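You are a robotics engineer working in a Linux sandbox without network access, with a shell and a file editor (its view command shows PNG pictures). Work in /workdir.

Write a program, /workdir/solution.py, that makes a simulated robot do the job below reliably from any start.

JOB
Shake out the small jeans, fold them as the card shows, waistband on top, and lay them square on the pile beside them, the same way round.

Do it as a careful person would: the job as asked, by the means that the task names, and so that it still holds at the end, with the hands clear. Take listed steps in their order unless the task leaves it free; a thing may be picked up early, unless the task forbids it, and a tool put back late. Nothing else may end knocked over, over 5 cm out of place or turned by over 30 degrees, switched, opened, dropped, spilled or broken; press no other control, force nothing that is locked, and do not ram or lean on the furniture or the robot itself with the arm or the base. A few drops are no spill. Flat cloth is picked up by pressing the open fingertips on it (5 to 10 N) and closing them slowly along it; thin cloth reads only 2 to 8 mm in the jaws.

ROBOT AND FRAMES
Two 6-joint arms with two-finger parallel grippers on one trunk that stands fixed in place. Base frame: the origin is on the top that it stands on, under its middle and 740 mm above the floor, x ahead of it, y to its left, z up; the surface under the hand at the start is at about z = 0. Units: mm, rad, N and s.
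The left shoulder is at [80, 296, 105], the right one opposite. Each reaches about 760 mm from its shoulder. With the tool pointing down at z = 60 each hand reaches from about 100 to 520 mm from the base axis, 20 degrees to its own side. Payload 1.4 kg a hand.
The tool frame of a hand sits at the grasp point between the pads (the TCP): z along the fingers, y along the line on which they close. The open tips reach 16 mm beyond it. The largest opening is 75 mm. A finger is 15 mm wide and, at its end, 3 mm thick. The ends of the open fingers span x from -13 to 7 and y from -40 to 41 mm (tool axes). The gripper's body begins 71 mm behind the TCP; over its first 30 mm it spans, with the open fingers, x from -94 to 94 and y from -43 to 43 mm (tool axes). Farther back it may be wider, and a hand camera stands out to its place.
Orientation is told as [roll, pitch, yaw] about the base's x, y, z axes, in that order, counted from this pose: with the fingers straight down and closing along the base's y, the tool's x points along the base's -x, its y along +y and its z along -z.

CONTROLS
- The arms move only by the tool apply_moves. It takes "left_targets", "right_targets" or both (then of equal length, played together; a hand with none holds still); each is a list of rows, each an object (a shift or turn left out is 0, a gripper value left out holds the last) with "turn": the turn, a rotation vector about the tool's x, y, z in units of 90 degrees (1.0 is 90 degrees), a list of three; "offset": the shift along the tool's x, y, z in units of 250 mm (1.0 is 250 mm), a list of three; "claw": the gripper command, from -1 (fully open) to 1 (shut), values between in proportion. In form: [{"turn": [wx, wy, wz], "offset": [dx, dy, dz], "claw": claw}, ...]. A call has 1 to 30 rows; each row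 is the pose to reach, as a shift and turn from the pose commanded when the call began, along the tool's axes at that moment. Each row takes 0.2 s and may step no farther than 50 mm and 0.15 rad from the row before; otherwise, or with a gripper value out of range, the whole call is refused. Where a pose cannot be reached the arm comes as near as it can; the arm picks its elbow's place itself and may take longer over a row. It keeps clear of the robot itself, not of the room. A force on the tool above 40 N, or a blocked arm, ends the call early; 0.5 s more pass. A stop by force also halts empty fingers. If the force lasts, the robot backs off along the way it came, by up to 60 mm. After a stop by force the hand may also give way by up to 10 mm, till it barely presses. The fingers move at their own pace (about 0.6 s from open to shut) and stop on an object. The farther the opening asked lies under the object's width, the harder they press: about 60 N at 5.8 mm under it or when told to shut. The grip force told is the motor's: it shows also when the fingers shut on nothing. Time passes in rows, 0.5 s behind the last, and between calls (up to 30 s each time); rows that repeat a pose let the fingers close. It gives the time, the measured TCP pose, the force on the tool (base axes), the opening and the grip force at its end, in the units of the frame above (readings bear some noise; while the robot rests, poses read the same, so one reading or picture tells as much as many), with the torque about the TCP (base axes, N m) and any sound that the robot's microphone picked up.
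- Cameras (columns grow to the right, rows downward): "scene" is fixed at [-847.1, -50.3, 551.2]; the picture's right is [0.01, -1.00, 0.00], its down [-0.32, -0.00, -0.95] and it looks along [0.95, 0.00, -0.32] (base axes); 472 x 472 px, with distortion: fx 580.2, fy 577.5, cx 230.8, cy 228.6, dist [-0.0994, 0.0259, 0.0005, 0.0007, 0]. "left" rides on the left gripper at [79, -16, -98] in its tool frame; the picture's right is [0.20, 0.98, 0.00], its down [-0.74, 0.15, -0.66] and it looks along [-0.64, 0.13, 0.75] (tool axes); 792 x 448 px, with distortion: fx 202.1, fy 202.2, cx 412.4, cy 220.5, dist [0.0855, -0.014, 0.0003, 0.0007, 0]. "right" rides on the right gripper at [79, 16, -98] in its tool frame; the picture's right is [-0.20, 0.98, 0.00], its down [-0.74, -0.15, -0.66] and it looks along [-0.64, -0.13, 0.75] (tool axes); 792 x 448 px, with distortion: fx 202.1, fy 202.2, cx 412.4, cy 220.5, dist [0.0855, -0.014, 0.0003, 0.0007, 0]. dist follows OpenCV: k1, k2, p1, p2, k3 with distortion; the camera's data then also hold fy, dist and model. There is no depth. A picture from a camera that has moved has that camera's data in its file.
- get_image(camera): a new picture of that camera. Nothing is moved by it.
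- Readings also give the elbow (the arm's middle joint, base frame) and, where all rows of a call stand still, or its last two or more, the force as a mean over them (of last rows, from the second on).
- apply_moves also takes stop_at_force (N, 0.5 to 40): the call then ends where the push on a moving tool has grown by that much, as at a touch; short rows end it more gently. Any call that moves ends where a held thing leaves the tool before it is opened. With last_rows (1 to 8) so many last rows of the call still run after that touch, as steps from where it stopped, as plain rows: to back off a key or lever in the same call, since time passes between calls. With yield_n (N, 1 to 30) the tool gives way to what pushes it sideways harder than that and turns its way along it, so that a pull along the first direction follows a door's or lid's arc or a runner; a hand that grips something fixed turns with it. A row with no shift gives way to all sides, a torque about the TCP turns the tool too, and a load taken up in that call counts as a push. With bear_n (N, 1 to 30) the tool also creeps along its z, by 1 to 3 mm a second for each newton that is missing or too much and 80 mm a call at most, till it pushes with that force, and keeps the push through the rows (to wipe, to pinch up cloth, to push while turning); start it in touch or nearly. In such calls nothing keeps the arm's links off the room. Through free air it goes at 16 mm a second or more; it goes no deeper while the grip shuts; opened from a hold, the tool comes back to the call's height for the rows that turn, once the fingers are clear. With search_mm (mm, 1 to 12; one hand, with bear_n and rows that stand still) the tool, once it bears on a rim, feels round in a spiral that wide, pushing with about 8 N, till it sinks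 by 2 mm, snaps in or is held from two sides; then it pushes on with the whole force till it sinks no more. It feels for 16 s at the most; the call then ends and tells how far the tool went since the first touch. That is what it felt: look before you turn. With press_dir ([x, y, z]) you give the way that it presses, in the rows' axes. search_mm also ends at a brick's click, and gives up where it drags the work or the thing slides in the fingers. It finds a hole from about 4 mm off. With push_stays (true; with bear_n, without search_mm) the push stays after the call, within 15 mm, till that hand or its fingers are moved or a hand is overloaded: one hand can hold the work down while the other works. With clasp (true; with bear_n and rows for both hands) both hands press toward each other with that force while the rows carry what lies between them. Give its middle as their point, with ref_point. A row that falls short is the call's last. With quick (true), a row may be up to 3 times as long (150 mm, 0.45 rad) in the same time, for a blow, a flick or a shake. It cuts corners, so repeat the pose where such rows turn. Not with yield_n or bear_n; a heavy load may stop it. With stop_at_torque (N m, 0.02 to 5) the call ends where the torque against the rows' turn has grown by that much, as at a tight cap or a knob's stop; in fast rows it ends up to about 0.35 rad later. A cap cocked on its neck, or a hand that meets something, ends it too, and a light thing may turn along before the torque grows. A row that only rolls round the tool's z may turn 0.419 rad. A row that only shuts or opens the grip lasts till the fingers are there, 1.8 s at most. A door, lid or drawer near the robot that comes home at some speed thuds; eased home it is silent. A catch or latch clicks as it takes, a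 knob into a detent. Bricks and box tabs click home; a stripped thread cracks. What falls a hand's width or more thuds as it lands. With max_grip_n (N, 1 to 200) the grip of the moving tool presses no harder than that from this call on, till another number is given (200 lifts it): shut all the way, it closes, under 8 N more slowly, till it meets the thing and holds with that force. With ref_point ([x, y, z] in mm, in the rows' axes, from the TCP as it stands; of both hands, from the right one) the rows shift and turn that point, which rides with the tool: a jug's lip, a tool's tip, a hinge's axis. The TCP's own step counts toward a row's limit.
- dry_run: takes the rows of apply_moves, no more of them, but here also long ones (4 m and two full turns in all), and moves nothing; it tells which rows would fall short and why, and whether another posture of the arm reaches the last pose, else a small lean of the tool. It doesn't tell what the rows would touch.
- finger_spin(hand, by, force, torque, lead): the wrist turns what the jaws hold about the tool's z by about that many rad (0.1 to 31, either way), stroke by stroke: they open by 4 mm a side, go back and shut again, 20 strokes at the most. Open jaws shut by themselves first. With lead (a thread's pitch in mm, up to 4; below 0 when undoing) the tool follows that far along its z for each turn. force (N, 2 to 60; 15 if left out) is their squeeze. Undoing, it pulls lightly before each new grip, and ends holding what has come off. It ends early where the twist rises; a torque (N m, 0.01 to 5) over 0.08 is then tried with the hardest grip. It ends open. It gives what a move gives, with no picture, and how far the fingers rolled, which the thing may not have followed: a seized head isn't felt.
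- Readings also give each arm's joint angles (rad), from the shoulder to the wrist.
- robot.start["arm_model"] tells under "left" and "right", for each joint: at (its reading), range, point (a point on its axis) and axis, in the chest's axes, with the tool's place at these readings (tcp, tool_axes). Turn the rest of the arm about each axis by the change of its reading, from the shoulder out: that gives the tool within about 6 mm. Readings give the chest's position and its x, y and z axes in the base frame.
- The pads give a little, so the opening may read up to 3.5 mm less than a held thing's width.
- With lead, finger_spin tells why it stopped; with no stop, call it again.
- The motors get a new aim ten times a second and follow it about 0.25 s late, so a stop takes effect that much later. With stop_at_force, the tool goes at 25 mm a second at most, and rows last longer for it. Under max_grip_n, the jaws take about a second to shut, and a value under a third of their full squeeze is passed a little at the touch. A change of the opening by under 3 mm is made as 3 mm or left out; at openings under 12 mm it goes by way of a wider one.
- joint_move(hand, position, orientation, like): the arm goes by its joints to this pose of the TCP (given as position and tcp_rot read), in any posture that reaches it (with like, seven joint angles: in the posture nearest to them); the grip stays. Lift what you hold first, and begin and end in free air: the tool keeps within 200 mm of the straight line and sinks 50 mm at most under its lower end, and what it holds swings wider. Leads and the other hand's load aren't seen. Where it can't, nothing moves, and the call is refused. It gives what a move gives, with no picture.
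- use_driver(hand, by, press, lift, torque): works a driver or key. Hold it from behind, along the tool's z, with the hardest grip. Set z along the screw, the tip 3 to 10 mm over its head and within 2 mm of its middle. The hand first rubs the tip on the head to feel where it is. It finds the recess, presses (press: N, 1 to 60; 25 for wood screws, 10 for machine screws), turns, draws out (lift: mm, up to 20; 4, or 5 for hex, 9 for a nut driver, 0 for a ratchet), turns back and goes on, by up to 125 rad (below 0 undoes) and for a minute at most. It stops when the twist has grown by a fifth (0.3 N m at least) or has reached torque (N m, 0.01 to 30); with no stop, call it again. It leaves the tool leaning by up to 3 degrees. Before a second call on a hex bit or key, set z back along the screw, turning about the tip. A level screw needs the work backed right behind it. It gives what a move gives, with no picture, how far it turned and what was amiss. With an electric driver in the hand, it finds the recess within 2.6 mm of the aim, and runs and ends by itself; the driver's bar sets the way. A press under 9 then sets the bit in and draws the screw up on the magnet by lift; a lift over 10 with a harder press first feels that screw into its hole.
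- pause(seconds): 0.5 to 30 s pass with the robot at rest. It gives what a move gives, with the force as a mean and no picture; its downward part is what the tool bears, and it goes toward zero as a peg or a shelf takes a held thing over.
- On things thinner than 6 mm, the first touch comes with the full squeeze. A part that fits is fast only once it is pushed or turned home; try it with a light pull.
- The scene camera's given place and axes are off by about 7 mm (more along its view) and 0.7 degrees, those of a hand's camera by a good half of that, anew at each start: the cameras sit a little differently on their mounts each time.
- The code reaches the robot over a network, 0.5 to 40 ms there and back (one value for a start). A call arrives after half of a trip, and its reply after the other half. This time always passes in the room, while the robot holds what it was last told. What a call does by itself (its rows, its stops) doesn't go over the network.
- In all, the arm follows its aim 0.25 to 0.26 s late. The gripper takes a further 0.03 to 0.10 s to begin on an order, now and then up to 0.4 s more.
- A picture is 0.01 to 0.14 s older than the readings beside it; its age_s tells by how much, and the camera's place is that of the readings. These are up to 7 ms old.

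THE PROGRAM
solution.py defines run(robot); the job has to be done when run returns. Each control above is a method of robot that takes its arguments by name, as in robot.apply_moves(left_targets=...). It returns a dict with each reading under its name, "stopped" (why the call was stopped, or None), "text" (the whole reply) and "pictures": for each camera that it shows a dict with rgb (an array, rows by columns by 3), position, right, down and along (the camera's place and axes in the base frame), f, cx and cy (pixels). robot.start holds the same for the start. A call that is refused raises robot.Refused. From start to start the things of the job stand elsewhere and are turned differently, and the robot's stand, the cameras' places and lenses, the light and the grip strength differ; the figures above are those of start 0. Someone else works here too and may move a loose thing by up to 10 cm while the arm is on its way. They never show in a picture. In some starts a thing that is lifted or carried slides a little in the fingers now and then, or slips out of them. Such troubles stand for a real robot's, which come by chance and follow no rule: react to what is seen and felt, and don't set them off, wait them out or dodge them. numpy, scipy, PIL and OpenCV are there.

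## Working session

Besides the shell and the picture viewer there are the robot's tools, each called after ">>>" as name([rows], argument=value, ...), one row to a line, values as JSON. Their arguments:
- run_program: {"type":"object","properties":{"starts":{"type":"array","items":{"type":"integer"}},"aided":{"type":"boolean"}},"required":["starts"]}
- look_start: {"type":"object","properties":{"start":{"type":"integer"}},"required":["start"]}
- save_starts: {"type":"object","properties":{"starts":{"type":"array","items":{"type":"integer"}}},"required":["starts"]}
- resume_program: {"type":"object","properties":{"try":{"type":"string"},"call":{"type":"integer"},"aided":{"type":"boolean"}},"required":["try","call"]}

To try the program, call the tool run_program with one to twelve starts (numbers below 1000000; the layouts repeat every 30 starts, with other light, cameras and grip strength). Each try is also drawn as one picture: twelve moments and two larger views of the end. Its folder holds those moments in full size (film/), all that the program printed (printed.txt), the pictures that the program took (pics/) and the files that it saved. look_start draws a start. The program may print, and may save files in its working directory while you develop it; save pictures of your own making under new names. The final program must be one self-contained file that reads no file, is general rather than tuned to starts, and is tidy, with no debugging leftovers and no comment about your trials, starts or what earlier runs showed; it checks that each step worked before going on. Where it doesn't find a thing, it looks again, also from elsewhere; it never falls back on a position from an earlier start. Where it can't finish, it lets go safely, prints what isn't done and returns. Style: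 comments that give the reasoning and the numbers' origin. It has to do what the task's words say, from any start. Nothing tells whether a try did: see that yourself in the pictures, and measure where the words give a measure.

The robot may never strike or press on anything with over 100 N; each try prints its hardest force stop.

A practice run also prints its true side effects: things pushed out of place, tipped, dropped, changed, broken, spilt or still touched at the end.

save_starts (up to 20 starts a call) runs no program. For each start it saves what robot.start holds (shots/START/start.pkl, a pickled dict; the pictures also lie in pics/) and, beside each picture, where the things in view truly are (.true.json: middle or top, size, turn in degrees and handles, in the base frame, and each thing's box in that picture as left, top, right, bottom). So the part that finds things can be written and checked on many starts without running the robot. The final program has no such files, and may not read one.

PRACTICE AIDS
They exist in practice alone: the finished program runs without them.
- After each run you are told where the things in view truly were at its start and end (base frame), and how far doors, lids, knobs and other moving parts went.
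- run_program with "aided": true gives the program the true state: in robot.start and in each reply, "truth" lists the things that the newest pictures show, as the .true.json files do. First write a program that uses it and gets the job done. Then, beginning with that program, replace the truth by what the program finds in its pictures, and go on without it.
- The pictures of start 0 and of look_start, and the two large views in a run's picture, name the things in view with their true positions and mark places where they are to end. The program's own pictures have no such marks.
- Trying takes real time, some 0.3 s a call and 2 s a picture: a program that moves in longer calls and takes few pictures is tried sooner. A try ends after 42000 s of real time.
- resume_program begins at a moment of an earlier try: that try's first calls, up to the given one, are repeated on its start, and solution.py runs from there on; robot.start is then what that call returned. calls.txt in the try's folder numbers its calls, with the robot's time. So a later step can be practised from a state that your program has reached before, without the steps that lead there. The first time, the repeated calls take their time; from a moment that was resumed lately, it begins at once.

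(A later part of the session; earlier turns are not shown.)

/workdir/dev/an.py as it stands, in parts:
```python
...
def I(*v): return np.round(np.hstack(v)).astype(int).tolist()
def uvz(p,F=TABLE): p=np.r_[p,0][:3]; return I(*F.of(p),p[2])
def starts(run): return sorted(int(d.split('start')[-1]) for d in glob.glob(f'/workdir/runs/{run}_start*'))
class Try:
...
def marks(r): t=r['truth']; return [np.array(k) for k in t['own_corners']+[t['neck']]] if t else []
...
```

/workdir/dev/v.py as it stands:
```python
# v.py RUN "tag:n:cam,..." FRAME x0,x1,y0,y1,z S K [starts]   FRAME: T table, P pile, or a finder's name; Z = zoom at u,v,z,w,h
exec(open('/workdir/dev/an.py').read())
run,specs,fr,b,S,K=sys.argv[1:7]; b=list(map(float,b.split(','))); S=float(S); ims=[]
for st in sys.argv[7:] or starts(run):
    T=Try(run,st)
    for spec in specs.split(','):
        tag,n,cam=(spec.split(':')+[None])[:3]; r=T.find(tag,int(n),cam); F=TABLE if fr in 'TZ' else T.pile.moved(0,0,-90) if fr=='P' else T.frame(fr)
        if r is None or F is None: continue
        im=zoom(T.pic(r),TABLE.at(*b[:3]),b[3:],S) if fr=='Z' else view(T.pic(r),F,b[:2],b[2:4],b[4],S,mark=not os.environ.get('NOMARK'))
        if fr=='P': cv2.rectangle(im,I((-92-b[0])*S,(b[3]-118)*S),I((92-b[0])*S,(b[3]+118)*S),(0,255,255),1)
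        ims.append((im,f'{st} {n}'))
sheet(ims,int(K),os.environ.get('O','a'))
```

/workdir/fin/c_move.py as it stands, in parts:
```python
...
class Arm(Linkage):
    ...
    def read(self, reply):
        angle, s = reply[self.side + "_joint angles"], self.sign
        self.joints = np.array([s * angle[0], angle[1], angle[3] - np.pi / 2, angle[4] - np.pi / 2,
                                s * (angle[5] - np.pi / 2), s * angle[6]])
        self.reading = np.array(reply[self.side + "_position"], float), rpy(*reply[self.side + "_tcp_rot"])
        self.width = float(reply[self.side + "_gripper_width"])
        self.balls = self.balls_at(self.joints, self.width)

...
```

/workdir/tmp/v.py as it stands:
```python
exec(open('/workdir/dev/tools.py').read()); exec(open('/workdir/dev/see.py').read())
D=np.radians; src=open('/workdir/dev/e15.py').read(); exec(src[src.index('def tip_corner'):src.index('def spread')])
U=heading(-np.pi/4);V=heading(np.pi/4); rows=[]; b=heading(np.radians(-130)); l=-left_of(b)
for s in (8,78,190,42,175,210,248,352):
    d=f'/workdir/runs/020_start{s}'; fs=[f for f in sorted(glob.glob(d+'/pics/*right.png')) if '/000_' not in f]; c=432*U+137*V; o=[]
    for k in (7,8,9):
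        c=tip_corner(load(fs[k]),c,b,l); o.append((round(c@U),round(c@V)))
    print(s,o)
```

View /workdir/tmp/b.png

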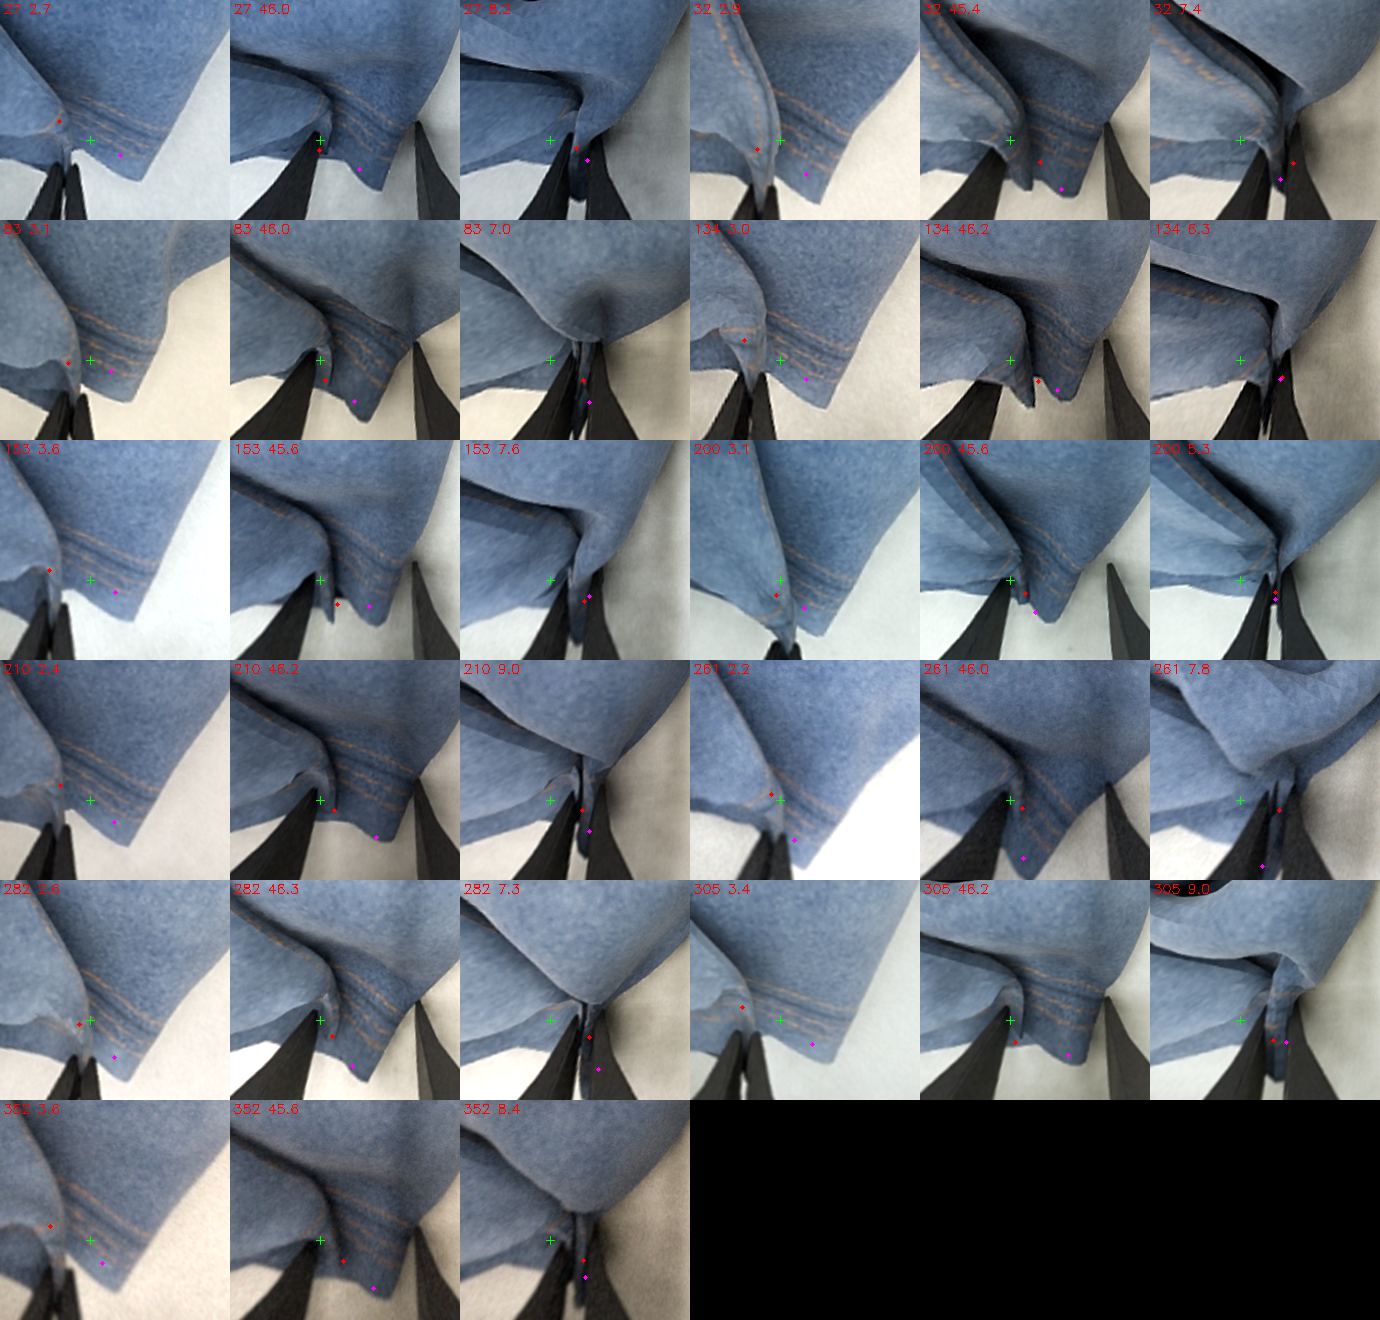

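```bash
cd /workdir; grep "lay_on_pile\|SEE" runs/031_start352/log.txt | tail -42 | grep -v "^PIC" | cut -c1-200; python3 - <<'E'
exec(open('/workdir/dev/an.py').read())
for run in('030','031'):
    print([l[:600] for l in open(f'/workdir/runs/{run}_start105/calls.txt').read().split('\n')[-2:]])
E
python3 dev/v.py 031 "fold_waist_back+free:0,lay_on_pile.look_at_jeans:0" T 50,560,-20,260,12 0.68 4 27 32 134 200 352;  O=b python3 dev/v.py 031 "after_run:0" P -150,150,-170,170,100 1.1 4
```

```text
SEE find_corner F[325, 116]@137
SEE changed 0.00267
SEE outermost [498, 43, 0]
SEE opening_angle 102
SEE free_corner [498, 43, 0]
SEE outermost [520, 58, 0]
SEE outermost [526, 69, 0]
SEE lane_in F[526, 146]@-0
SEE find_corner F[90, 77]@-4
SEE find_legs (F[90, 77]@-4 161)
SEE find_corner F[114, 79]@-6
SEE find_legs (F[114, 79]@-6 135)
SEE find_corner F[99, 82]@-9
SEE find_legs (F[99, 82]@-9 168)
SEE find_corner F[131, 84]@-9
SEE find_legs (F[131, 84]@-9 155)
  move lay_on_pile.look_at_pile r 10 t 167.3 cpu 0.2 wall 2575 tip [512, -129, 186] err [-1, 0, -1] F [0, -1, -1] w 14.4 
SEE find_pile (F[688, 8]@90 248 204 66)
  move lay_on_pile.look_at_jeans r 17 t 171.7 cpu 0.3 wall 2579 tip [225, 196, 236] err [3, -2, 0] F [-2, -2, -2] w 14.4 
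SEE find_band F[345, 128]@350
  plan lay_on_pile.pinch gap [20] tip [0, 0, 0, 0, 0, 0, 0, 0, 0, 0, 0, 0, 0, 0, 0, 0, 0] turn ['4/1/4', '0/0/0', '0/0/0', '1/0/1', '1/1/1', '3/3/3', '3/5/6', '13/2/13', '8/4/9', '2/1/1', '2/1/2', '6/
  move lay_on_pile.pinch r 10 t 176.5 cpu 2.3 wall 2585 tip [342, 130, 100] err [1, 1, 1] F [2, 1, 0] w 14.4 
SEE changed 0.451
  move lay_on_pile.look_at_jeans r 8 t 178.9 cpu 0.2 wall 2587 tip [234, 121, 259] err [0, -1, -2] F [-2, 0, -1] w 14.4 
SEE find_band F[345, 123]@352
  plan lay_on_pile.pinch gap [20] tip [0, 0, 0, 0, 0, 0, 0, 0, 0, 0, 0, 0, 0, 0, 0, 0, 0] turn ['4/1/4', '0/0/0', '0/0/0', '1/0/1', '0/1/1', '3/3/3', '3/5/6', '13/2/13', '8/4/9', '2/1/1', '2/1/2', '5/
  move lay_on_pile.pinch r 9 t 183.7 cpu 2.4 wall 2593 tip [345, 123, 99] err [-1, 0, 0] F [1, 1, 1] w 14.4 
SEE changed 0.581
  move lay_on_pile.look_at_jeans r 9 t 186.3 cpu 0.2 wall 2596 tip [215, 130, 193] err [0, -1, -1] F [-1, -1, -1] w 14.4 
SEE find_band F[347, 126]@351
  plan lay_on_pile.pinch gap [20] tip [0, 0, 0, 0, 0, 0, 0, 0, 0, 0, 0, 0, 0, 0, 0, 0, 0] turn ['4/1/4', '0/0/0', '0/0/0', '1/0/1', '0/1/1', '3/3/3', '3/5/6', '14/2/14', '8/4/9', '1/1/1', '2/1/2', '5/
  move lay_on_pile.pinch r 9 t 190.9 cpu 2.3 wall 2601 tip [354, 126, 100] err [1, 1, 1] F [1, 1, 1] w 14.4 
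SEE changed 0.549
    lay_on_pile(right, legs)
  File "solution.py", line 1184, in lay_on_pile
['29 55.8 s apply_moves', '']
['29 54.5 s apply_moves', '']
```

View /workdir/tmp/a.png

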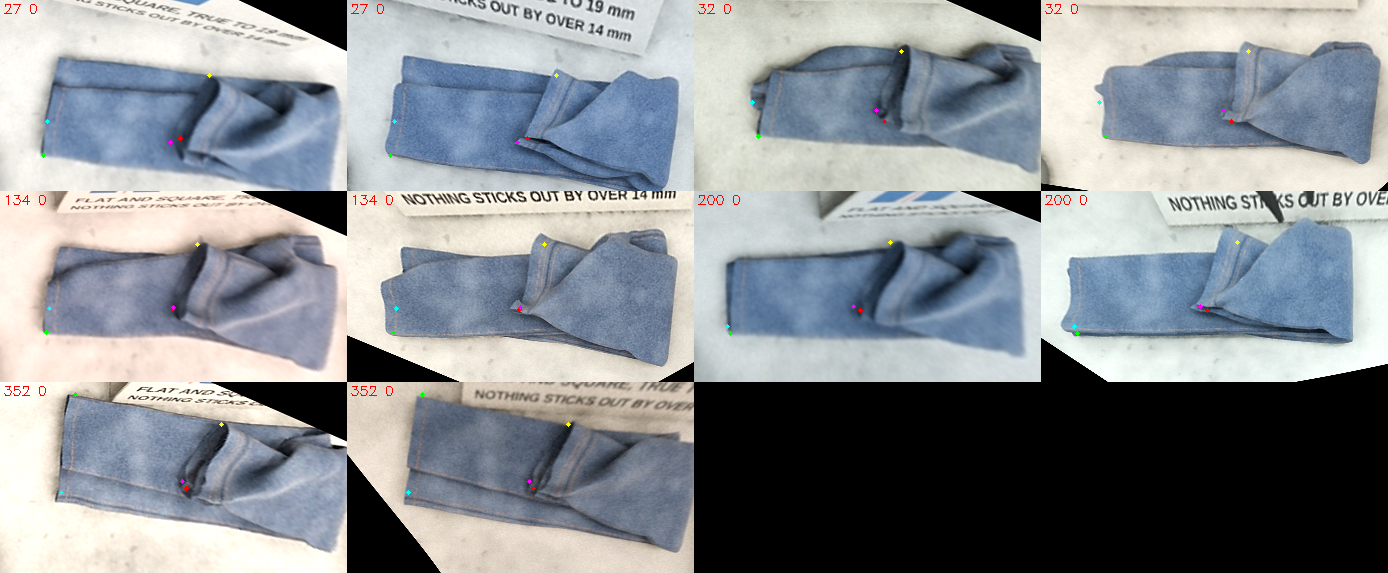

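View /workdir/tmp/b.png

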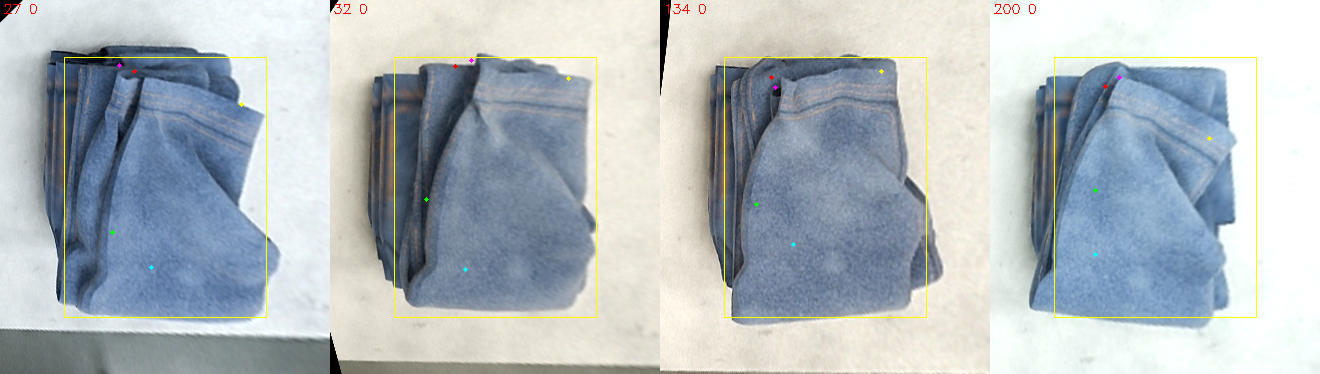

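```bash
cd /workdir; python3 dev/v.py 030 "fold_waist_back+f:0,fold_waist_back+free:0,lay_on_pile.look_at_jeans:0" T 210,560,-20,260,12 0.66 6 32 134 153 305 352;  O=b python3 dev/v.py 030 "after_run:0" P -150,150,-170,170,100 0.92 5
```

```text
(no output)
```

View /workdir/tmp/a.png

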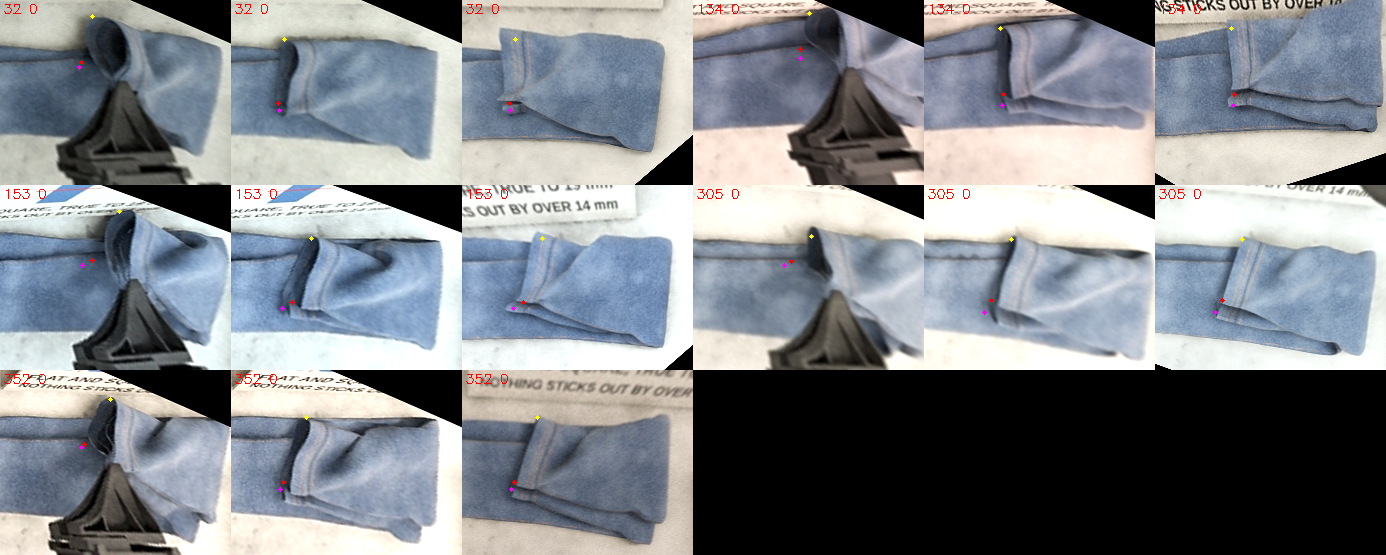

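View /workdir/tmp/b.png

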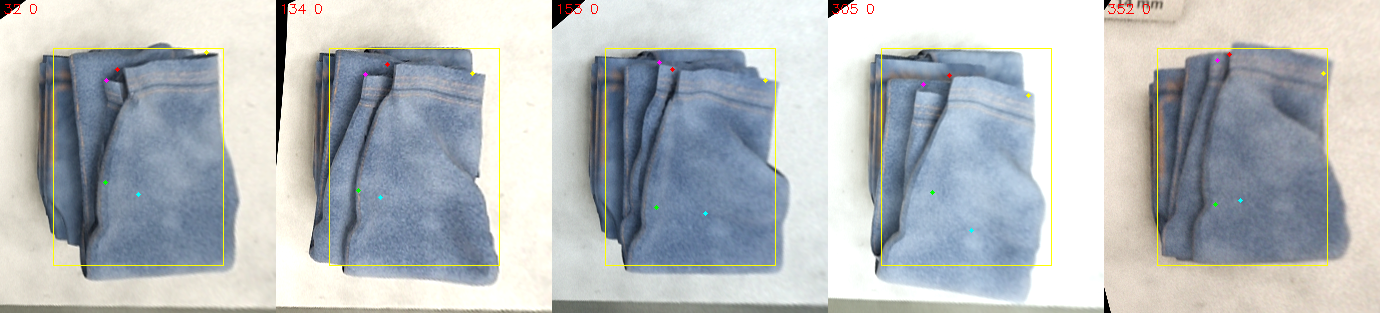

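```bash
cd /workdir; ls runs | grep "^023\|^016\|^022" | tr '\n' ' '; cat dev/pv.py dev/tagpics.py; cat dev/e17.py | cut -c1-260; d=$(ls -d runs/023_* | head -1); cut -c1-150 $d/log.txt | grep -v "^  " | tail -40
```

```text
016_start112 022_start112 022_start144 022_start175 022_start190 022_start210 022_start248 022_start282 022_start318 022_start352 022_start42 022_start78 022_start8 023_start112 023_start144 023_start175 023_start190 023_start210 023_start248 023_start282 023_start318 023_start352 023_start42 023_start78 023_start8 # pv.py RUN idx frame starts : plan views of right cam picture idx in lane ('L') or pile ('P') frame
exec(open('/workdir/dev/tools.py').read())
from tagpics import tagged
run,specs,fr=sys.argv[1],sys.argv[2].split(','),sys.argv[3]; ims=[]; S=float(os.environ.get('S',1.2)); cam=os.environ.get('C','right')
for s,spec in [(s,p) for s in sys.argv[4:] for p in specs]:
    tag,nth,cam=(spec.split(':')+['right'])[:3]; f=tagged(run,s,tag,cam,int(nth))
    if f is None: ims.append(None); continue
    p=load(f)
    if fr=='P':
        L=int(s)%30; m=np.array([459,-445.] if L==0 else [529,-516.] if L in(8,12,20) else [494,-481.]); X=heading(np.radians(-45)); hw,hh=170,180; z=float(os.environ.get('Z',100))
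    else:
        X=heading(np.radians(-54)); x0,x1,hh=map(int,os.environ.get('B','-26,534,150').split(',')); xm=(x0+x1)/2; hw=(x1-x0)/2; m=np.array([254+103,103-254])/2**.5+(xm-254)*X; z=float(os.environ.get('Z',15))
    Y=left_of(X); a,b=np.meshgrid(np.arange(-hw,hw,1/S),np.arange(hh,-hh,-1/S)); P=np.concatenate([m+a[...,None]*X+b[...,None]*Y,np.full(a.shape+(1,),z)],-1)
    uv=project(p,P).astype(np.float32); im=cv2.remap(p['rgb'][:,:,::-1],uv[...,0],uv[...,1],cv2.INTER_CUBIC); im=cv2.convertScaleAbs(im,alpha=float(os.environ.get('G',1.3)))
    px=lambda a,b:(int((a+hw)*S),int((hh-b)*S))
    if fr=='P': cv2.rectangle(im,px(-93,120),px(93,-120),(0,255,255),1)
    else:
        for x in range(0,520,100): cv2.putText(im,str(x),px(x-xm,-hh+5),0,.4,(0,0,255)); cv2.drawMarker(im,px(x-xm,0),(0,255,255),0,6)
    cv2.putText(im,s+' '+spec,(3,14),0,.5,(0,0,255),1); ims.append(im)
k=int(os.environ.get('K',3)); z=[i for i in ims if i is not None][0]*0; ims=[z if i is None else i for i in ims]
while len(ims)%k: ims.append(ims[0]*0)
cv2.imwrite('/workdir/tmp/'+os.environ.get('O','a')+'.png',np.vstack([np.hstack(ims[i:i+k]) for i in range(0,len(ims),k)]))
# tagpics.py RUN tag cam nth start... -> prints the picture files taken just before the nth log line starting with tag
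import sys,glob
def tagged(run,s,tag,cam,nth):
    d=f'/workdir/runs/{run}_start{s}'; fs=sorted(glob.glob(f'{d}/pics/*_{cam}.png'))[1:]; k=-1; out=[]
    for l in open(d+'/log.txt'):
        if f' pic {cam}' in l: k+=1
        if l.startswith(tag): out.append(fs[k])
    return out[nth] if -len(out)<=nth<len(out) else None
if __name__=='__main__':
    for s in sys.argv[5:]: print(tagged(sys.argv[1],s,sys.argv[2],sys.argv[3],int(sys.argv[4])))

LAZ=D(-54); LX=heading(LAZ); LY=left_of(LX); L0=UV(254,103,0)[:2]; LEAN=D(33); GRIP=flip_for(LX,-LY)@turn_about(1,-LEAN)
def LP(x,z,y=0): return at_height(L0+(x-254)*LX+y*LY,z)
def lane(k): k=np.array(k,float); return np.round([(k[:2]-L0)@LX+254,(k[:2]-L0)@LY,k[2]]).astype(int).tolist()
def CK(x,z,tilt,yaw=0,w=(6,.15,.15),sl=3,y=0): return (LP(x,z,y),facing(LAZ+D(yaw),D(-tilt)),w,sl)
def state(rig,tag,*cams):
    snaps(rig,*cams); t=jeans_truth(rig); log('S',tag,'tip',lane(rig.tip(side)),[lane(k) for k in t['own_corners']+[t['neck']]],[lane(k)[:2] for k in t['corners']],t['top_z'],rig.width(side))
def put_down(rig,kind):
    K=[A_(320,60,330,35,-50,.5,10),A_(390,5,230,45,-75),A_(445,-15,150,45,-85),A_(452,25,105,45,-90),A_(452,70,60,45,-95),A_(452,88,20,45,-95,(10,2,2),3)]
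    if kind: K=[A_(200,80,480,35,-10,.5,12)]+K
    q,i=glide(rig,side,K,tag='put'); rig.follow({side:q[:i[-4]+1]},40); state(rig,'wall','left'); rig.follow({side:q[i[-4]:]},30); state(rig,'put','left')
def stroke(rig,on):
    a=rig.aim[side]; V3=at_height(V,0)
    if on: rig.play({side:[(a,30.),(shifted(side,a,V3*12-8*UP),50.)]+[pressed(side,shifted(side,a,V3*k-12*UP),-1.5*UP) for k in (24,36,48,60)]+[shifted(side,a,V3*60+k*UP) for k in (20,60)]+[shifted(side,a,V3*30+100*UP)]})
    else: rig.play({side:[(a,30.),(shifted(side,a,V3*14),60.),shifted(side,a,V3*18+6*UP)]+[shifted(side,a,V3*18+k*UP) for k in (30,65,100)]})
def band_fit(ch,c,out,reach=150.):
    """the edge facing out near c: its +y end, its direction, its length"""
    P=ch.POINTS[ndimage.binary_opening(ch.denim,iterations=2)]
    for k in range(2):
        l=left_of(out); s,t=(P-c)@l,(P-c)@out; keep=(t>-70)&(t<45)&(abs(s)<reach); s,t=s[keep],t[keep]
        bins=np.arange(-40,41,5.); top=np.array([t[abs(s-x)<2.5].max(initial=-99) for x in bins]); ok=top>-99
        if ok.sum()<5: return c,out,(0,0)
        f=least_squares(lambda x:x[0]+x[1]*bins[ok]-top[ok],[0,0],loss='soft_l1',f_scale=1.5).x; c=c+f[0]*out; out=unit(out-f[1]*l)
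    l=left_of(out); s,t=(P-c)@l,(P-c)@out; s=s[(t>-25)&(t<-6)&(abs(s)<100)]; ends=np.percentile(s,[1,99]); log(' band',top.round(),ends.round(),np.degrees(bearing(out)).round())
    return c,out,ends
def path(yaw,late,pull):
    return [CK(20,660,115,yaw),CK(130,590,100,yaw),CK(260-30*(1-pull),495,75,(yaw+late)/2),CK(380-50*(1-pull),392,45,late),CK(470-50*(1-pull),300,25,late),CK(510-35*(1-pull),238,10,late),
            CK(465,245,0),CK(390,220,-15),CK(300,145,-30),CK(255,70,-40),CK(240,28,-45,0,(10,2,2),1.5)]
def lay(rig,par,again):
    Kn=path(*par)
    q,i=glide(rig,side,[CK(300,170,-25,0,.5,8),CK(380,330,30,0,(2,.1,.1),8),CK(230,560,90,0,(2,.1,.1),8),Kn[0]] if again else [CK(420,150,10,0,(2,.1,.1),8),CK(350,340,35,0,(2,.1,.1),8),CK(220,580,95,0,(2,.1,.1),8),Kn[0]],tag='up',grip=GRIP.T); rig.follow({side
    if not again: shake(rig,side,n=2)
    q,i=glide(rig,side,Kn,tag='lay',grip=GRIP.T); rig.play({side:[q[0]]*3}); off=settle(rig,side,tries=1); state(rig,f'hang{par}','scene','left')
    q=q+off*np.linspace(1,.15,len(q))[:,None]
    rig.follow({side:q[:i[2]+1]},32); state(rig,'hem','left'); rig.follow({side:q[i[2]:i[5]+1]},34); state(rig,'mid','left'); rig.follow({side:q[i[5]:]},30); state(rig,'end','left')
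def carry(rig,E,out,d,h,force,lean):
    m,v=rig.room.pile[:2]; top=rig.room.pile[4]; u=-left_of(v); F=flip_for(out,-LY); G=F@turn_about(1,-lean); T=lambda t,z,s=-12:at_height(m+v*t+u*s,top+z)
    C=lambda az,tilt:facing(az,D(-tilt))@G; a0,a1=bearing(out),bearing(v); g=lambda t,z:at_height(E-t*out,z); W=(1,4,1)
    rest=[(g(75,130),C(a0,20),W,5),(g(170,225),C(a0-.2,0),W,6),(g(250,325),C((a0+a1)/2,0),(.3,2,.3),6),(T(-120,245),C(a1,0),W,3),(T(-105,185),C(a1,15),W,2),(T(-40,135),C(a1,25),W,2),(T(35,95),C(a1,40),W,2),(T(80,55),C(a1,55),3,1.5),(T(98,22),C(a1,60),3,1.5)]
    back=-rest[-1][1][:,2]; rest+=[(rest[-1][0]+back*60+10*UP,C(a1,60),2,3),(rest[-1][0]+back*70+110*UP,C(a1,40),.3,6)]
    q,i=nip(rig,side,E,out,d,17.,h,rest,75.,F,force,tag='all',lean=lean,end=22.)
    def tell(tag,*c):
        snaps(rig,*c); t=jeans_truth(rig); P=lambda k:np.round([(np.array(k[:2])-m)@v,(np.array(k[:2])-m)@u,k[2]-top]).astype(int).tolist()
        log('P',tag,'tip',P(rig.tip('right')),[P(k) for k in t['own_corners']+[t['neck']]],[P(k)[:2] for k in t['corners']],t['top_z']-top,rig.width(side))
    rig.follow({side:q[:i[3]+1]},32); off=settle(rig,side,tries=1); tell('over','left')
    q[i[3]:]+=off*np.linspace(1,0,len(q)-i[3])[:,None]
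    rig.follow({side:q[i[3]:i[8]+1]},24); tell('down','left')
    rig.play({side:[(shifted(side,rig.aim[side],8*UP),42.)]*2}); rig.follow({side:q[i[8]+1:]},25); tell('free','left')
    see(rig,m,v,150,125,100.); log('END',jeans_truth(rig))
@guarded
def run(robot):
    rig,N,fake=opening_steps(robot); kind=N%3
    up=[[A_(300,70,340,35,-50,.5,10)],[A_(300,70,340,35,-50,.5,10),A_(190,80,500,35,-10,.5,12)],[A_(300,70,400,35,-40,.5,10),TOP]][kind]
    q=regrip(rig,D(10),28.,16.,fake,up); rig.follow({side:q})
    if kind: shake(rig,side,n=1)
    state(rig,'lift','left','scene'); put_down(rig,kind); stroke(rig,N//3%2)
    grips=[(28,7,60),(36,10,70),(62,0,50),(30,12,60)]
    for k in range(3):
        pic=see(rig,UV(400,20,0)[:2],U,130,110,15.); state(rig,'flat','left'); B,A,neck=truth3(rig); c=(neck*.5+(A+B)*.25)[:2]
        c,out,ends=(UV(465,30,0)[:2],U,(-55,55)) if fake else band_fit(Chart(pic,14.),c,U)
        d,h,W0=grips[(N//6+N%2*2+k)%4]; E=c+left_of(out)*(ends[1]-34)
        q,i=nip(rig,side,E,out,d,9.,h+.01,[],W0,flip_for(out,-LY),7.,tag=f'top{d},{h}',lean=LEAN); rig.follow({side:list(q)+[shifted(side,q[-1],50*UP-at_height(out*15,0))]},30)
        state(rig,'nipped','left','right'); B,A,neck=truth3(rig)
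        if fake or min(A[2],B[2])>55 and rig.width(side)>4.2: break
        rig.follow({side:[shifted(side,q[0],8*UP)]},30); let_go(rig,side,[q[-1],shifted(side,q[-1],50*UP)],60)
    pars=[(0,0,1),(-20,0,0),(20,-15,1),(0,15,0)]
    for j in range(2): lay(rig,pars[(N+j)%4],j)
    p,R=fk(side,rig.aim[side]); t=tip_of(side,rig.aim[side]); b=-at_height(LX,0); q,i=glide(rig,side,[(t+b*25+6*UP,R,3,2),(t+b*55+25*UP,R,3,2),(t+b*60+85*UP,R,.3,6)],tag='off')
    rig.play({side:[(shifted(side,rig.aim[side],8*UP),42.)]*2+list(q)})
    see(rig,LP(250,0,-10)[:2],LX,240,110,15.); state(rig,'free','left'); B,A,neck=truth3(rig); E=(neck*.3+(A+B)*.35)[:2]
    if fake: E=LP(240,0,0)[:2]
    carry(rig,E,-LX,28.,8.,8.,LEAN)
106 move t 174.6 wall 2438 | tip [256, -107, 494] F [-0.7, 0.3, -2.2] w 4.0 
107 pic left {'top_z': 507, 'own_corners': [[136, 65, 12], [173, 118, 10], [278, -104, 497], [266, -113, 469]], 'neck': [233, -147, 485], 'open': 0.21
S hem tip [257, 3, 494] [[47, 7, 12], [25, 68, 10], [267, 22, 497], [267, 7, 469], [275, -39, 485]] [[65, -88], [273, -47], [288, 39], [23, 72]] 507.0
108 move t 178.4 wall 2516 | tip [401, -309, 240] F [-0.3, 0.6, -0.6] w 4.0 
109 pic left {'top_z': 247, 'own_corners': [[137, 63, 12], [170, 113, 19], [413, -294, 246], [416, -323, 208]], 'neck': [359, -349, 240], 'open': 0.4}
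S mid tip [504, 1, 240] [[49, 6, 12], [28, 62, 19], [500, 20, 246], [525, 5, 208], [513, -56, 240]] [[67, -88], [513, -56], [502, 49], [28, 64]] 247.0
110 move t 181.6 wall 2587 | tip [245, -87, 32] F [-0.5, 0.4, 2.0] w 4.0 
111 pic left {'top_z': 52, 'own_corners': [[137, 63, 12], [170, 112, 19], [259, -71, 34], [260, -111, 42]], 'neck': [210, -110, 48], 'open': 0.36}
S end tip [234, 5, 32] [[49, 6, 12], [29, 62, 19], [229, 26, 34], [262, 4, 42], [232, -36, 48]] [[67, -88], [453, -39], [444, 91], [28, 63]] 52.0 4.0
 plan off right 0.3 tip err [0, 0, 0] axes err [[1, 1, 1], [4, 3, 5], [10, 4, 10]]
112 move t 183.6 wall 2624 | tip [209, -45, 111] F [-0.2, 1.1, 0.6] w 41.9 
 view [ 1.07  0.1  -0.65 -0.12 -0.15  1.3 ] [3.48] [ 76.   8. 455.]
113 move t 187.1 wall 2626 | tip [164, 54, 355] F [0.4, 0.1, -0.6] w 13.9 
114 pic right {'top_z': 52, 'own_corners': [[136, 63, 12], [170, 113, 19], [248, -57, 24], [259, -111, 41]], 'neck': [203, -105, 39], 'open': 0.36}
115 pic left {'top_z': 52, 'own_corners': [[136, 63, 12], [170, 113, 19], [248, -57, 24], [259, -111, 41]], 'neck': [203, -105, 39], 'open': 0.36}
S free tip [72, 22, 355] [[48, 6, 12], [28, 62, 19], [211, 26, 24], [261, 3, 41], [224, -39, 39]] [[67, -88], [453, -39], [444, 91], [28, 64]] 52.0 13
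 plan all right 6.8 tip err [0, 0, 0, 0, 0, 0, 0, 0, 0, 0, 0, 0, 0, 0, 0, 0] axes err [[4, 1, 4], [0, 0, 0], [0, 0, 0], [1, 0, 1], [1, 1, 1], [3, 3, 3
116 move t 191.8 wall 2641 | tip [233, -80, 41] F [-0.4, 0.3, 0.5] w 74.9 
117 move t 192.7 wall 2663 | tip [233, -84, 36] F [-0.1, -0.8, -0.4] w 74.9 
118 move t 193.7 wall 2682 | tip [233, -84, 37] F [-0.5, -0.1, -0.3] w 74.9 
119 move t 194.8 wall 2709 | tip [231, -86, 17] F [0.0, 1.4, 6.1] w 74.9 
120 pic right {'top_z': 51, 'own_corners': [[136, 61, 12], [168, 110, 20], [248, -61, 25], [258, -116, 16]], 'neck': [206, -108, 37], 'open': 0.36}
121 move t 197.6 wall 2801 | tip [242, -96, 18] F [-2.5, 1.6, 11.0] w 11.6 
HELD all 11.6 err [10.2  0.2  0.9] tilt 12.3
122 pic right {'top_z': 49, 'own_corners': [[149, 24, 11], [174, 77, 20], [261, -71, 36], [255, -102, 18]], 'neck': [209, -112, 42], 'open': 0.31}
123 move t 202.5 wall 2949 | tip [397, -548, 308] F [0.2, -0.4, -1.0] w 9.9 
124 move t 203.5 wall 2975 | tip [400, -557, 320] F [-2.7, -0.1, -5.9] w 9.9 
125 pic left {'top_z': 342, 'own_corners': [[439, -533, 157], [464, -493, 163], [418, -566, 341], [388, -572, 317]], 'neck': [355, -525, 332], 'open':
P over tip [-120, -13, 243] [[-76, -2, 80], [-30, -13, 86], [-114, 6, 264], [-139, -11, 240], [-129, -67, 255]] [[-110, -81], [-189, -28], [-127, 87],
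126 move t 206.9 wall 3081 | tip [552, -410, 107] F [-4.9, -2.4, 0.1] w 9.6 
127 pic left {'top_z': 137, 'own_corners': [[458, -525, 79], [487, -487, 80], [583, -415, 118], [549, -422, 115]], 'neck': [521, -375, 120], 'open': 0
P down tip [92, -9, 30] [[-57, 6, 2], [-9, -1, 3], [110, 16, 41], [81, -3, 38], [94, -56, 43]] [[98, -66], [-109, -68], [-116, 89], [99, 66]] 60.0 9.6
128 move t 207.9 wall 3111 | tip [556, -408, 112] F [-1.4, -0.3, -0.6] w 41.6 
129 move t 209.8 wall 3141 | tip [563, -341, 234] F [-2.8, -0.8, -0.6] w 41.6 
130 pic left {'top_z': 138, 'own_corners': [[458, -525, 79], [487, -487, 80], [586, -416, 108], [545, -426, 123]], 'neck': [526, -371, 120], 'open': 0
P free tip [148, -50, 157] [[-57, 6, 2], [-9, -1, 3], [111, 19, 31], [75, -3, 46], [100, -55, 43]] [[101, -66], [-111, -69], [-118, 91], [98, 67]] 61.
 view [-0.26  0.25 -0.74 -0.48 -0.02  1.3 ] [3.57] [ 454. -286.  450.]
131 move t 213.3 wall 3144 | tip [534, -379, 382] F [1.8, -0.8, 1.7] w 13.9 
132 pic right {'top_z': 138, 'own_corners': [[458, -525, 79], [487, -487, 80], [586, -416, 108], [545, -426, 123]], 'neck': [526, -371, 120], 'open': 
END {'name': 'small jeans', 'centre': [491.0, -485.0, 96.0], 'corners': [[519.0, -363.0, 108.0], [367.0, -511.0, 97.0], [475.0, -629.0, 103.0], [611.0
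```

```bash
cd /workdir; cd dev; B=150,600,130 S=0.77 K=4 python3 pv.py 023 "S flat:0" L 8 42 78 112 144 175 190 210 248 282 318 352; O=b B=-26,534,120 S=0.62 K=4 python3 pv.py 023 "S end:0:left,S free:0" L 8 42 78 112 144 175 190 210 248 282 318 352; cd ..; for s in 8 42 78 112 144 175 190 210 248 282 318 352; do echo $s $(grep "^HELD top" runs/023_start$s/log.txt | cut -d' ' -f2,3); grep "^S hang" runs/023_start$s/log.txt | head -1 | cut -c1-130; done
```

```text
8 top28,7 6.3 top36,10 4.6
S hang(0, 0, 1) tip [20, 1, 657] [[-13, -3, 25], [-36, 25, 60], [12, 33, 654], [21, 8, 634], [50, -57, 644]] [[-39, -99], [53, -60
42 top62,0 10.0
S hang(-20, 0, 0) tip [10, 12, 628] [[-20, 2, 13], [-78, -2, 78], [11, 30, 604], [20, 26, 583], [31, -16, 571]] [[-87, -12], [-12,
78 top28,7 4.2 top36,10 7.8
S hang(20, -15, 1) tip [19, 0, 657] [[8, 62, 32], [-61, -10, 79], [15, 27, 657], [12, 16, 651], [46, -41, 627]] [[-80, -20], [13, 
112 top62,0 8.2 top30,12 5.6
S hang(0, 15, 0) tip [17, 6, 647] [[4, 1, 2], [-6, 48, 42], [16, 30, 638], [15, 12, 617], [29, -33, 625]] [[-66, -50], [30, -95], 
144 top28,7 3.4 top36,10 8.0
S hang(0, 0, 1) tip [16, 8, 649] [[28, 26, 23], [-5, 47, 70], [26, 41, 630], [7, 13, 627], [30, -59, 618]] [[-43, -67], [30, -67],
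175 top62,0 4.5 top30,12 7.0
S hang(-20, 0, 0) tip [18, 3, 654] [[-15, 26, 17], [-72, 12, 59], [24, 38, 664], [31, 13, 628], [27, -35, 627]] [[-88, 12], [-32, 
190 top36,10 8.4
S hang(20, -15, 1) tip [17, 6, 650] [[-9, -14, 7], [-67, -64, 105], [18, 41, 638], [20, 21, 622], [53, -19, 606]] [[-81, -80], [46
210 top30,12 6.0
S hang(0, 15, 0) tip [10, 17, 630] [[-36, -52, 4], [-98, -27, 66], [4, 38, 617], [21, 36, 599], [45, -30, 573]] [[-106, -40], [51,
248 top36,10 8.3
S hang(0, 0, 1) tip [18, 5, 654] [[10, -3, 36], [-54, -16, 54], [17, 19, 655], [14, 3, 637], [35, -27, 618]] [[-68, -23], [-10, -1
282 top30,12 4.6 top28,7 1.7 top36,10 1.9
S hang(-20, 0, 0) tip [22, -1, 661] [[156, -89, 7], [74, -78, 2], [396, 56, 49], [467, 63, 29], [474, -2, 41]] [[65, -121], [452, 
318 top36,10 8.8
S hang(20, -15, 1) tip [18, 2, 654] [[-31, -8, 36], [-71, -28, 122], [22, 36, 641], [9, 14, 637], [39, -20, 629]] [[-84, -35], [10
352 top30,12 8.0
S hang(0, 15, 0) tip [17, 6, 651] [[18, 0, 12], [-52, 21, 110], [24, 50, 649], [11, 20, 631], [29, -31, 633]] [[-45, -54], [0, -90
```

View /workdir/tmp/a.png

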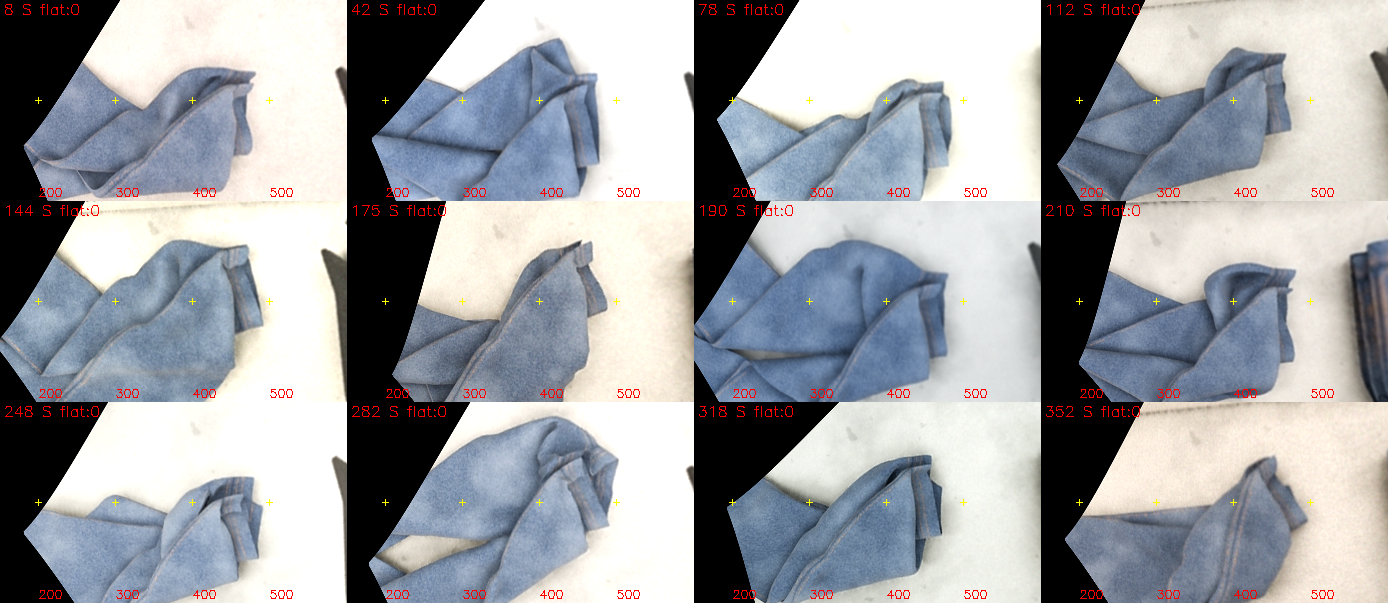

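View /workdir/tmp/b.png

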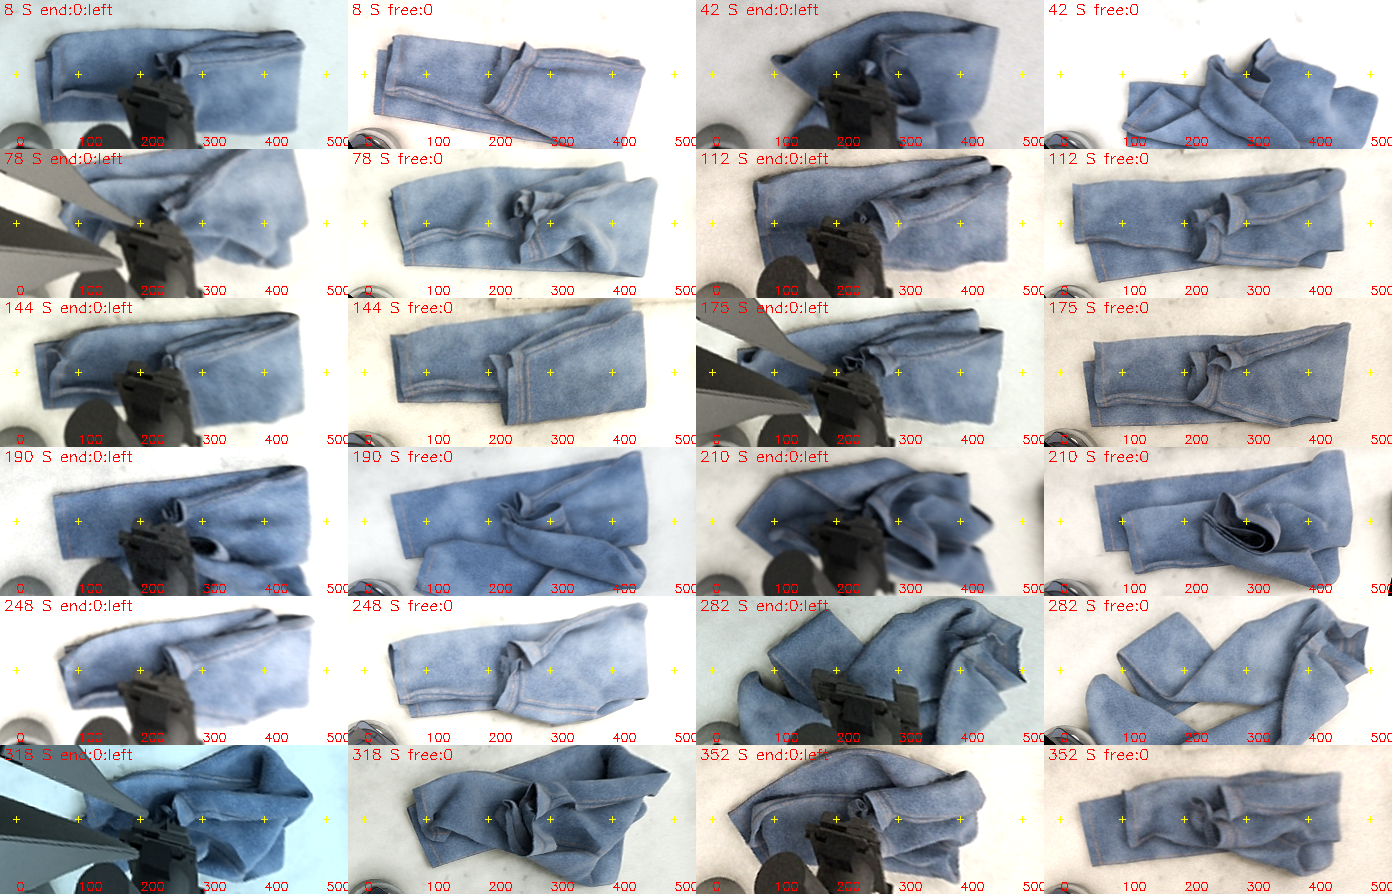

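```bash
cd /workdir; python3 - <<'E'
exec(open('/workdir/dev/an.py').read())
for run in('028','030'):
  for st in starts(run):
    T=Try(run,st); a=T.arms['right']; out=[]
    for r in T.rec:
        if r['truth'] and r['side']=='left' and r['tag'].startswith(('draw_out','fold_waist')) and 200<r['tip'][2]<560 and '+f' in r['tag']:
            m=marks(r); out.append('%s N%s'%(I(r['tip'][2]),uvz(m[4]-r['tip']))+(' BA%s'%I(((m[2]+m[3])/2-r['tip'])@r['turn']) if 'turn' in r else ''))
    print(run,st,*out[:3])
E
python3 - <<'E'
exec(open('/workdir/dev/an.py').read())
# which gap is least at the end of the peel in 105
for run in('030','031'):
    d=f'/workdir/runs/{run}_start105'; print(os.listdir(d), sorted(os.listdir(d+'/film'))[-4:])
E
```

```text
028 2
028 34 [246] N[62, 36, -50]
028 66
028 97
028 129 [242] N[62, 50, -54]
028 163 [241] N[70, 13, -53]
028 194
028 226 [241] N[74, 17, -58]
028 257 [243] N[74, 12, -38]
028 296 [243] N[46, 67, -42]
028 329 [246] N[80, 12, -50]
028 349 [241] N[67, 22, -44]
030 27 [247] N[54, 48, -49] [240] N[46, 58, -48] [245] N[38, 65, -48]
030 32 [238] N[64, -12, -51] [237] N[66, -7, -50]
030 83 [241] N[32, 78, -47] [238] N[34, 77, -50] [244] N[40, 69, -59]
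030 105
030 134 [239] N[70, 35, -40] [251] N[67, 48, -33]
030 153 [249] N[62, 23, -55] [239] N[59, 32, -56]
030 200
030 210 [237] N[72, 26, -45] [252] N[47, 71, -49]
030 261 [238] N[2, 90, -58] [241] N[12, 89, -59] [241] N[8, 92, -56]
030 282 [249] N[14, 43, -112] [240] N[21, 32, -116] [238] N[17, 40, -113]
030 305 [241] N[-17, 89, -50] [240] N[-7, 90, -51]
030 352 [240] N[41, 72, -59] [238] N[41, 70, -65]
['log.txt', 'film', 'calls.txt', 'solution.py', 'rec.pkl', 'printed.txt', 'pics', 'film.png'] ['08_45s.png', '09_51s.png', '10_51s.png', '11_56s.png']
['log.txt', 'film', 'calls.txt', 'solution.py', 'rec.pkl', 'printed.txt', 'pics', 'film.png'] ['08_44s.png', '09_50s.png', '10_50s.png', '11_55s.png']
```

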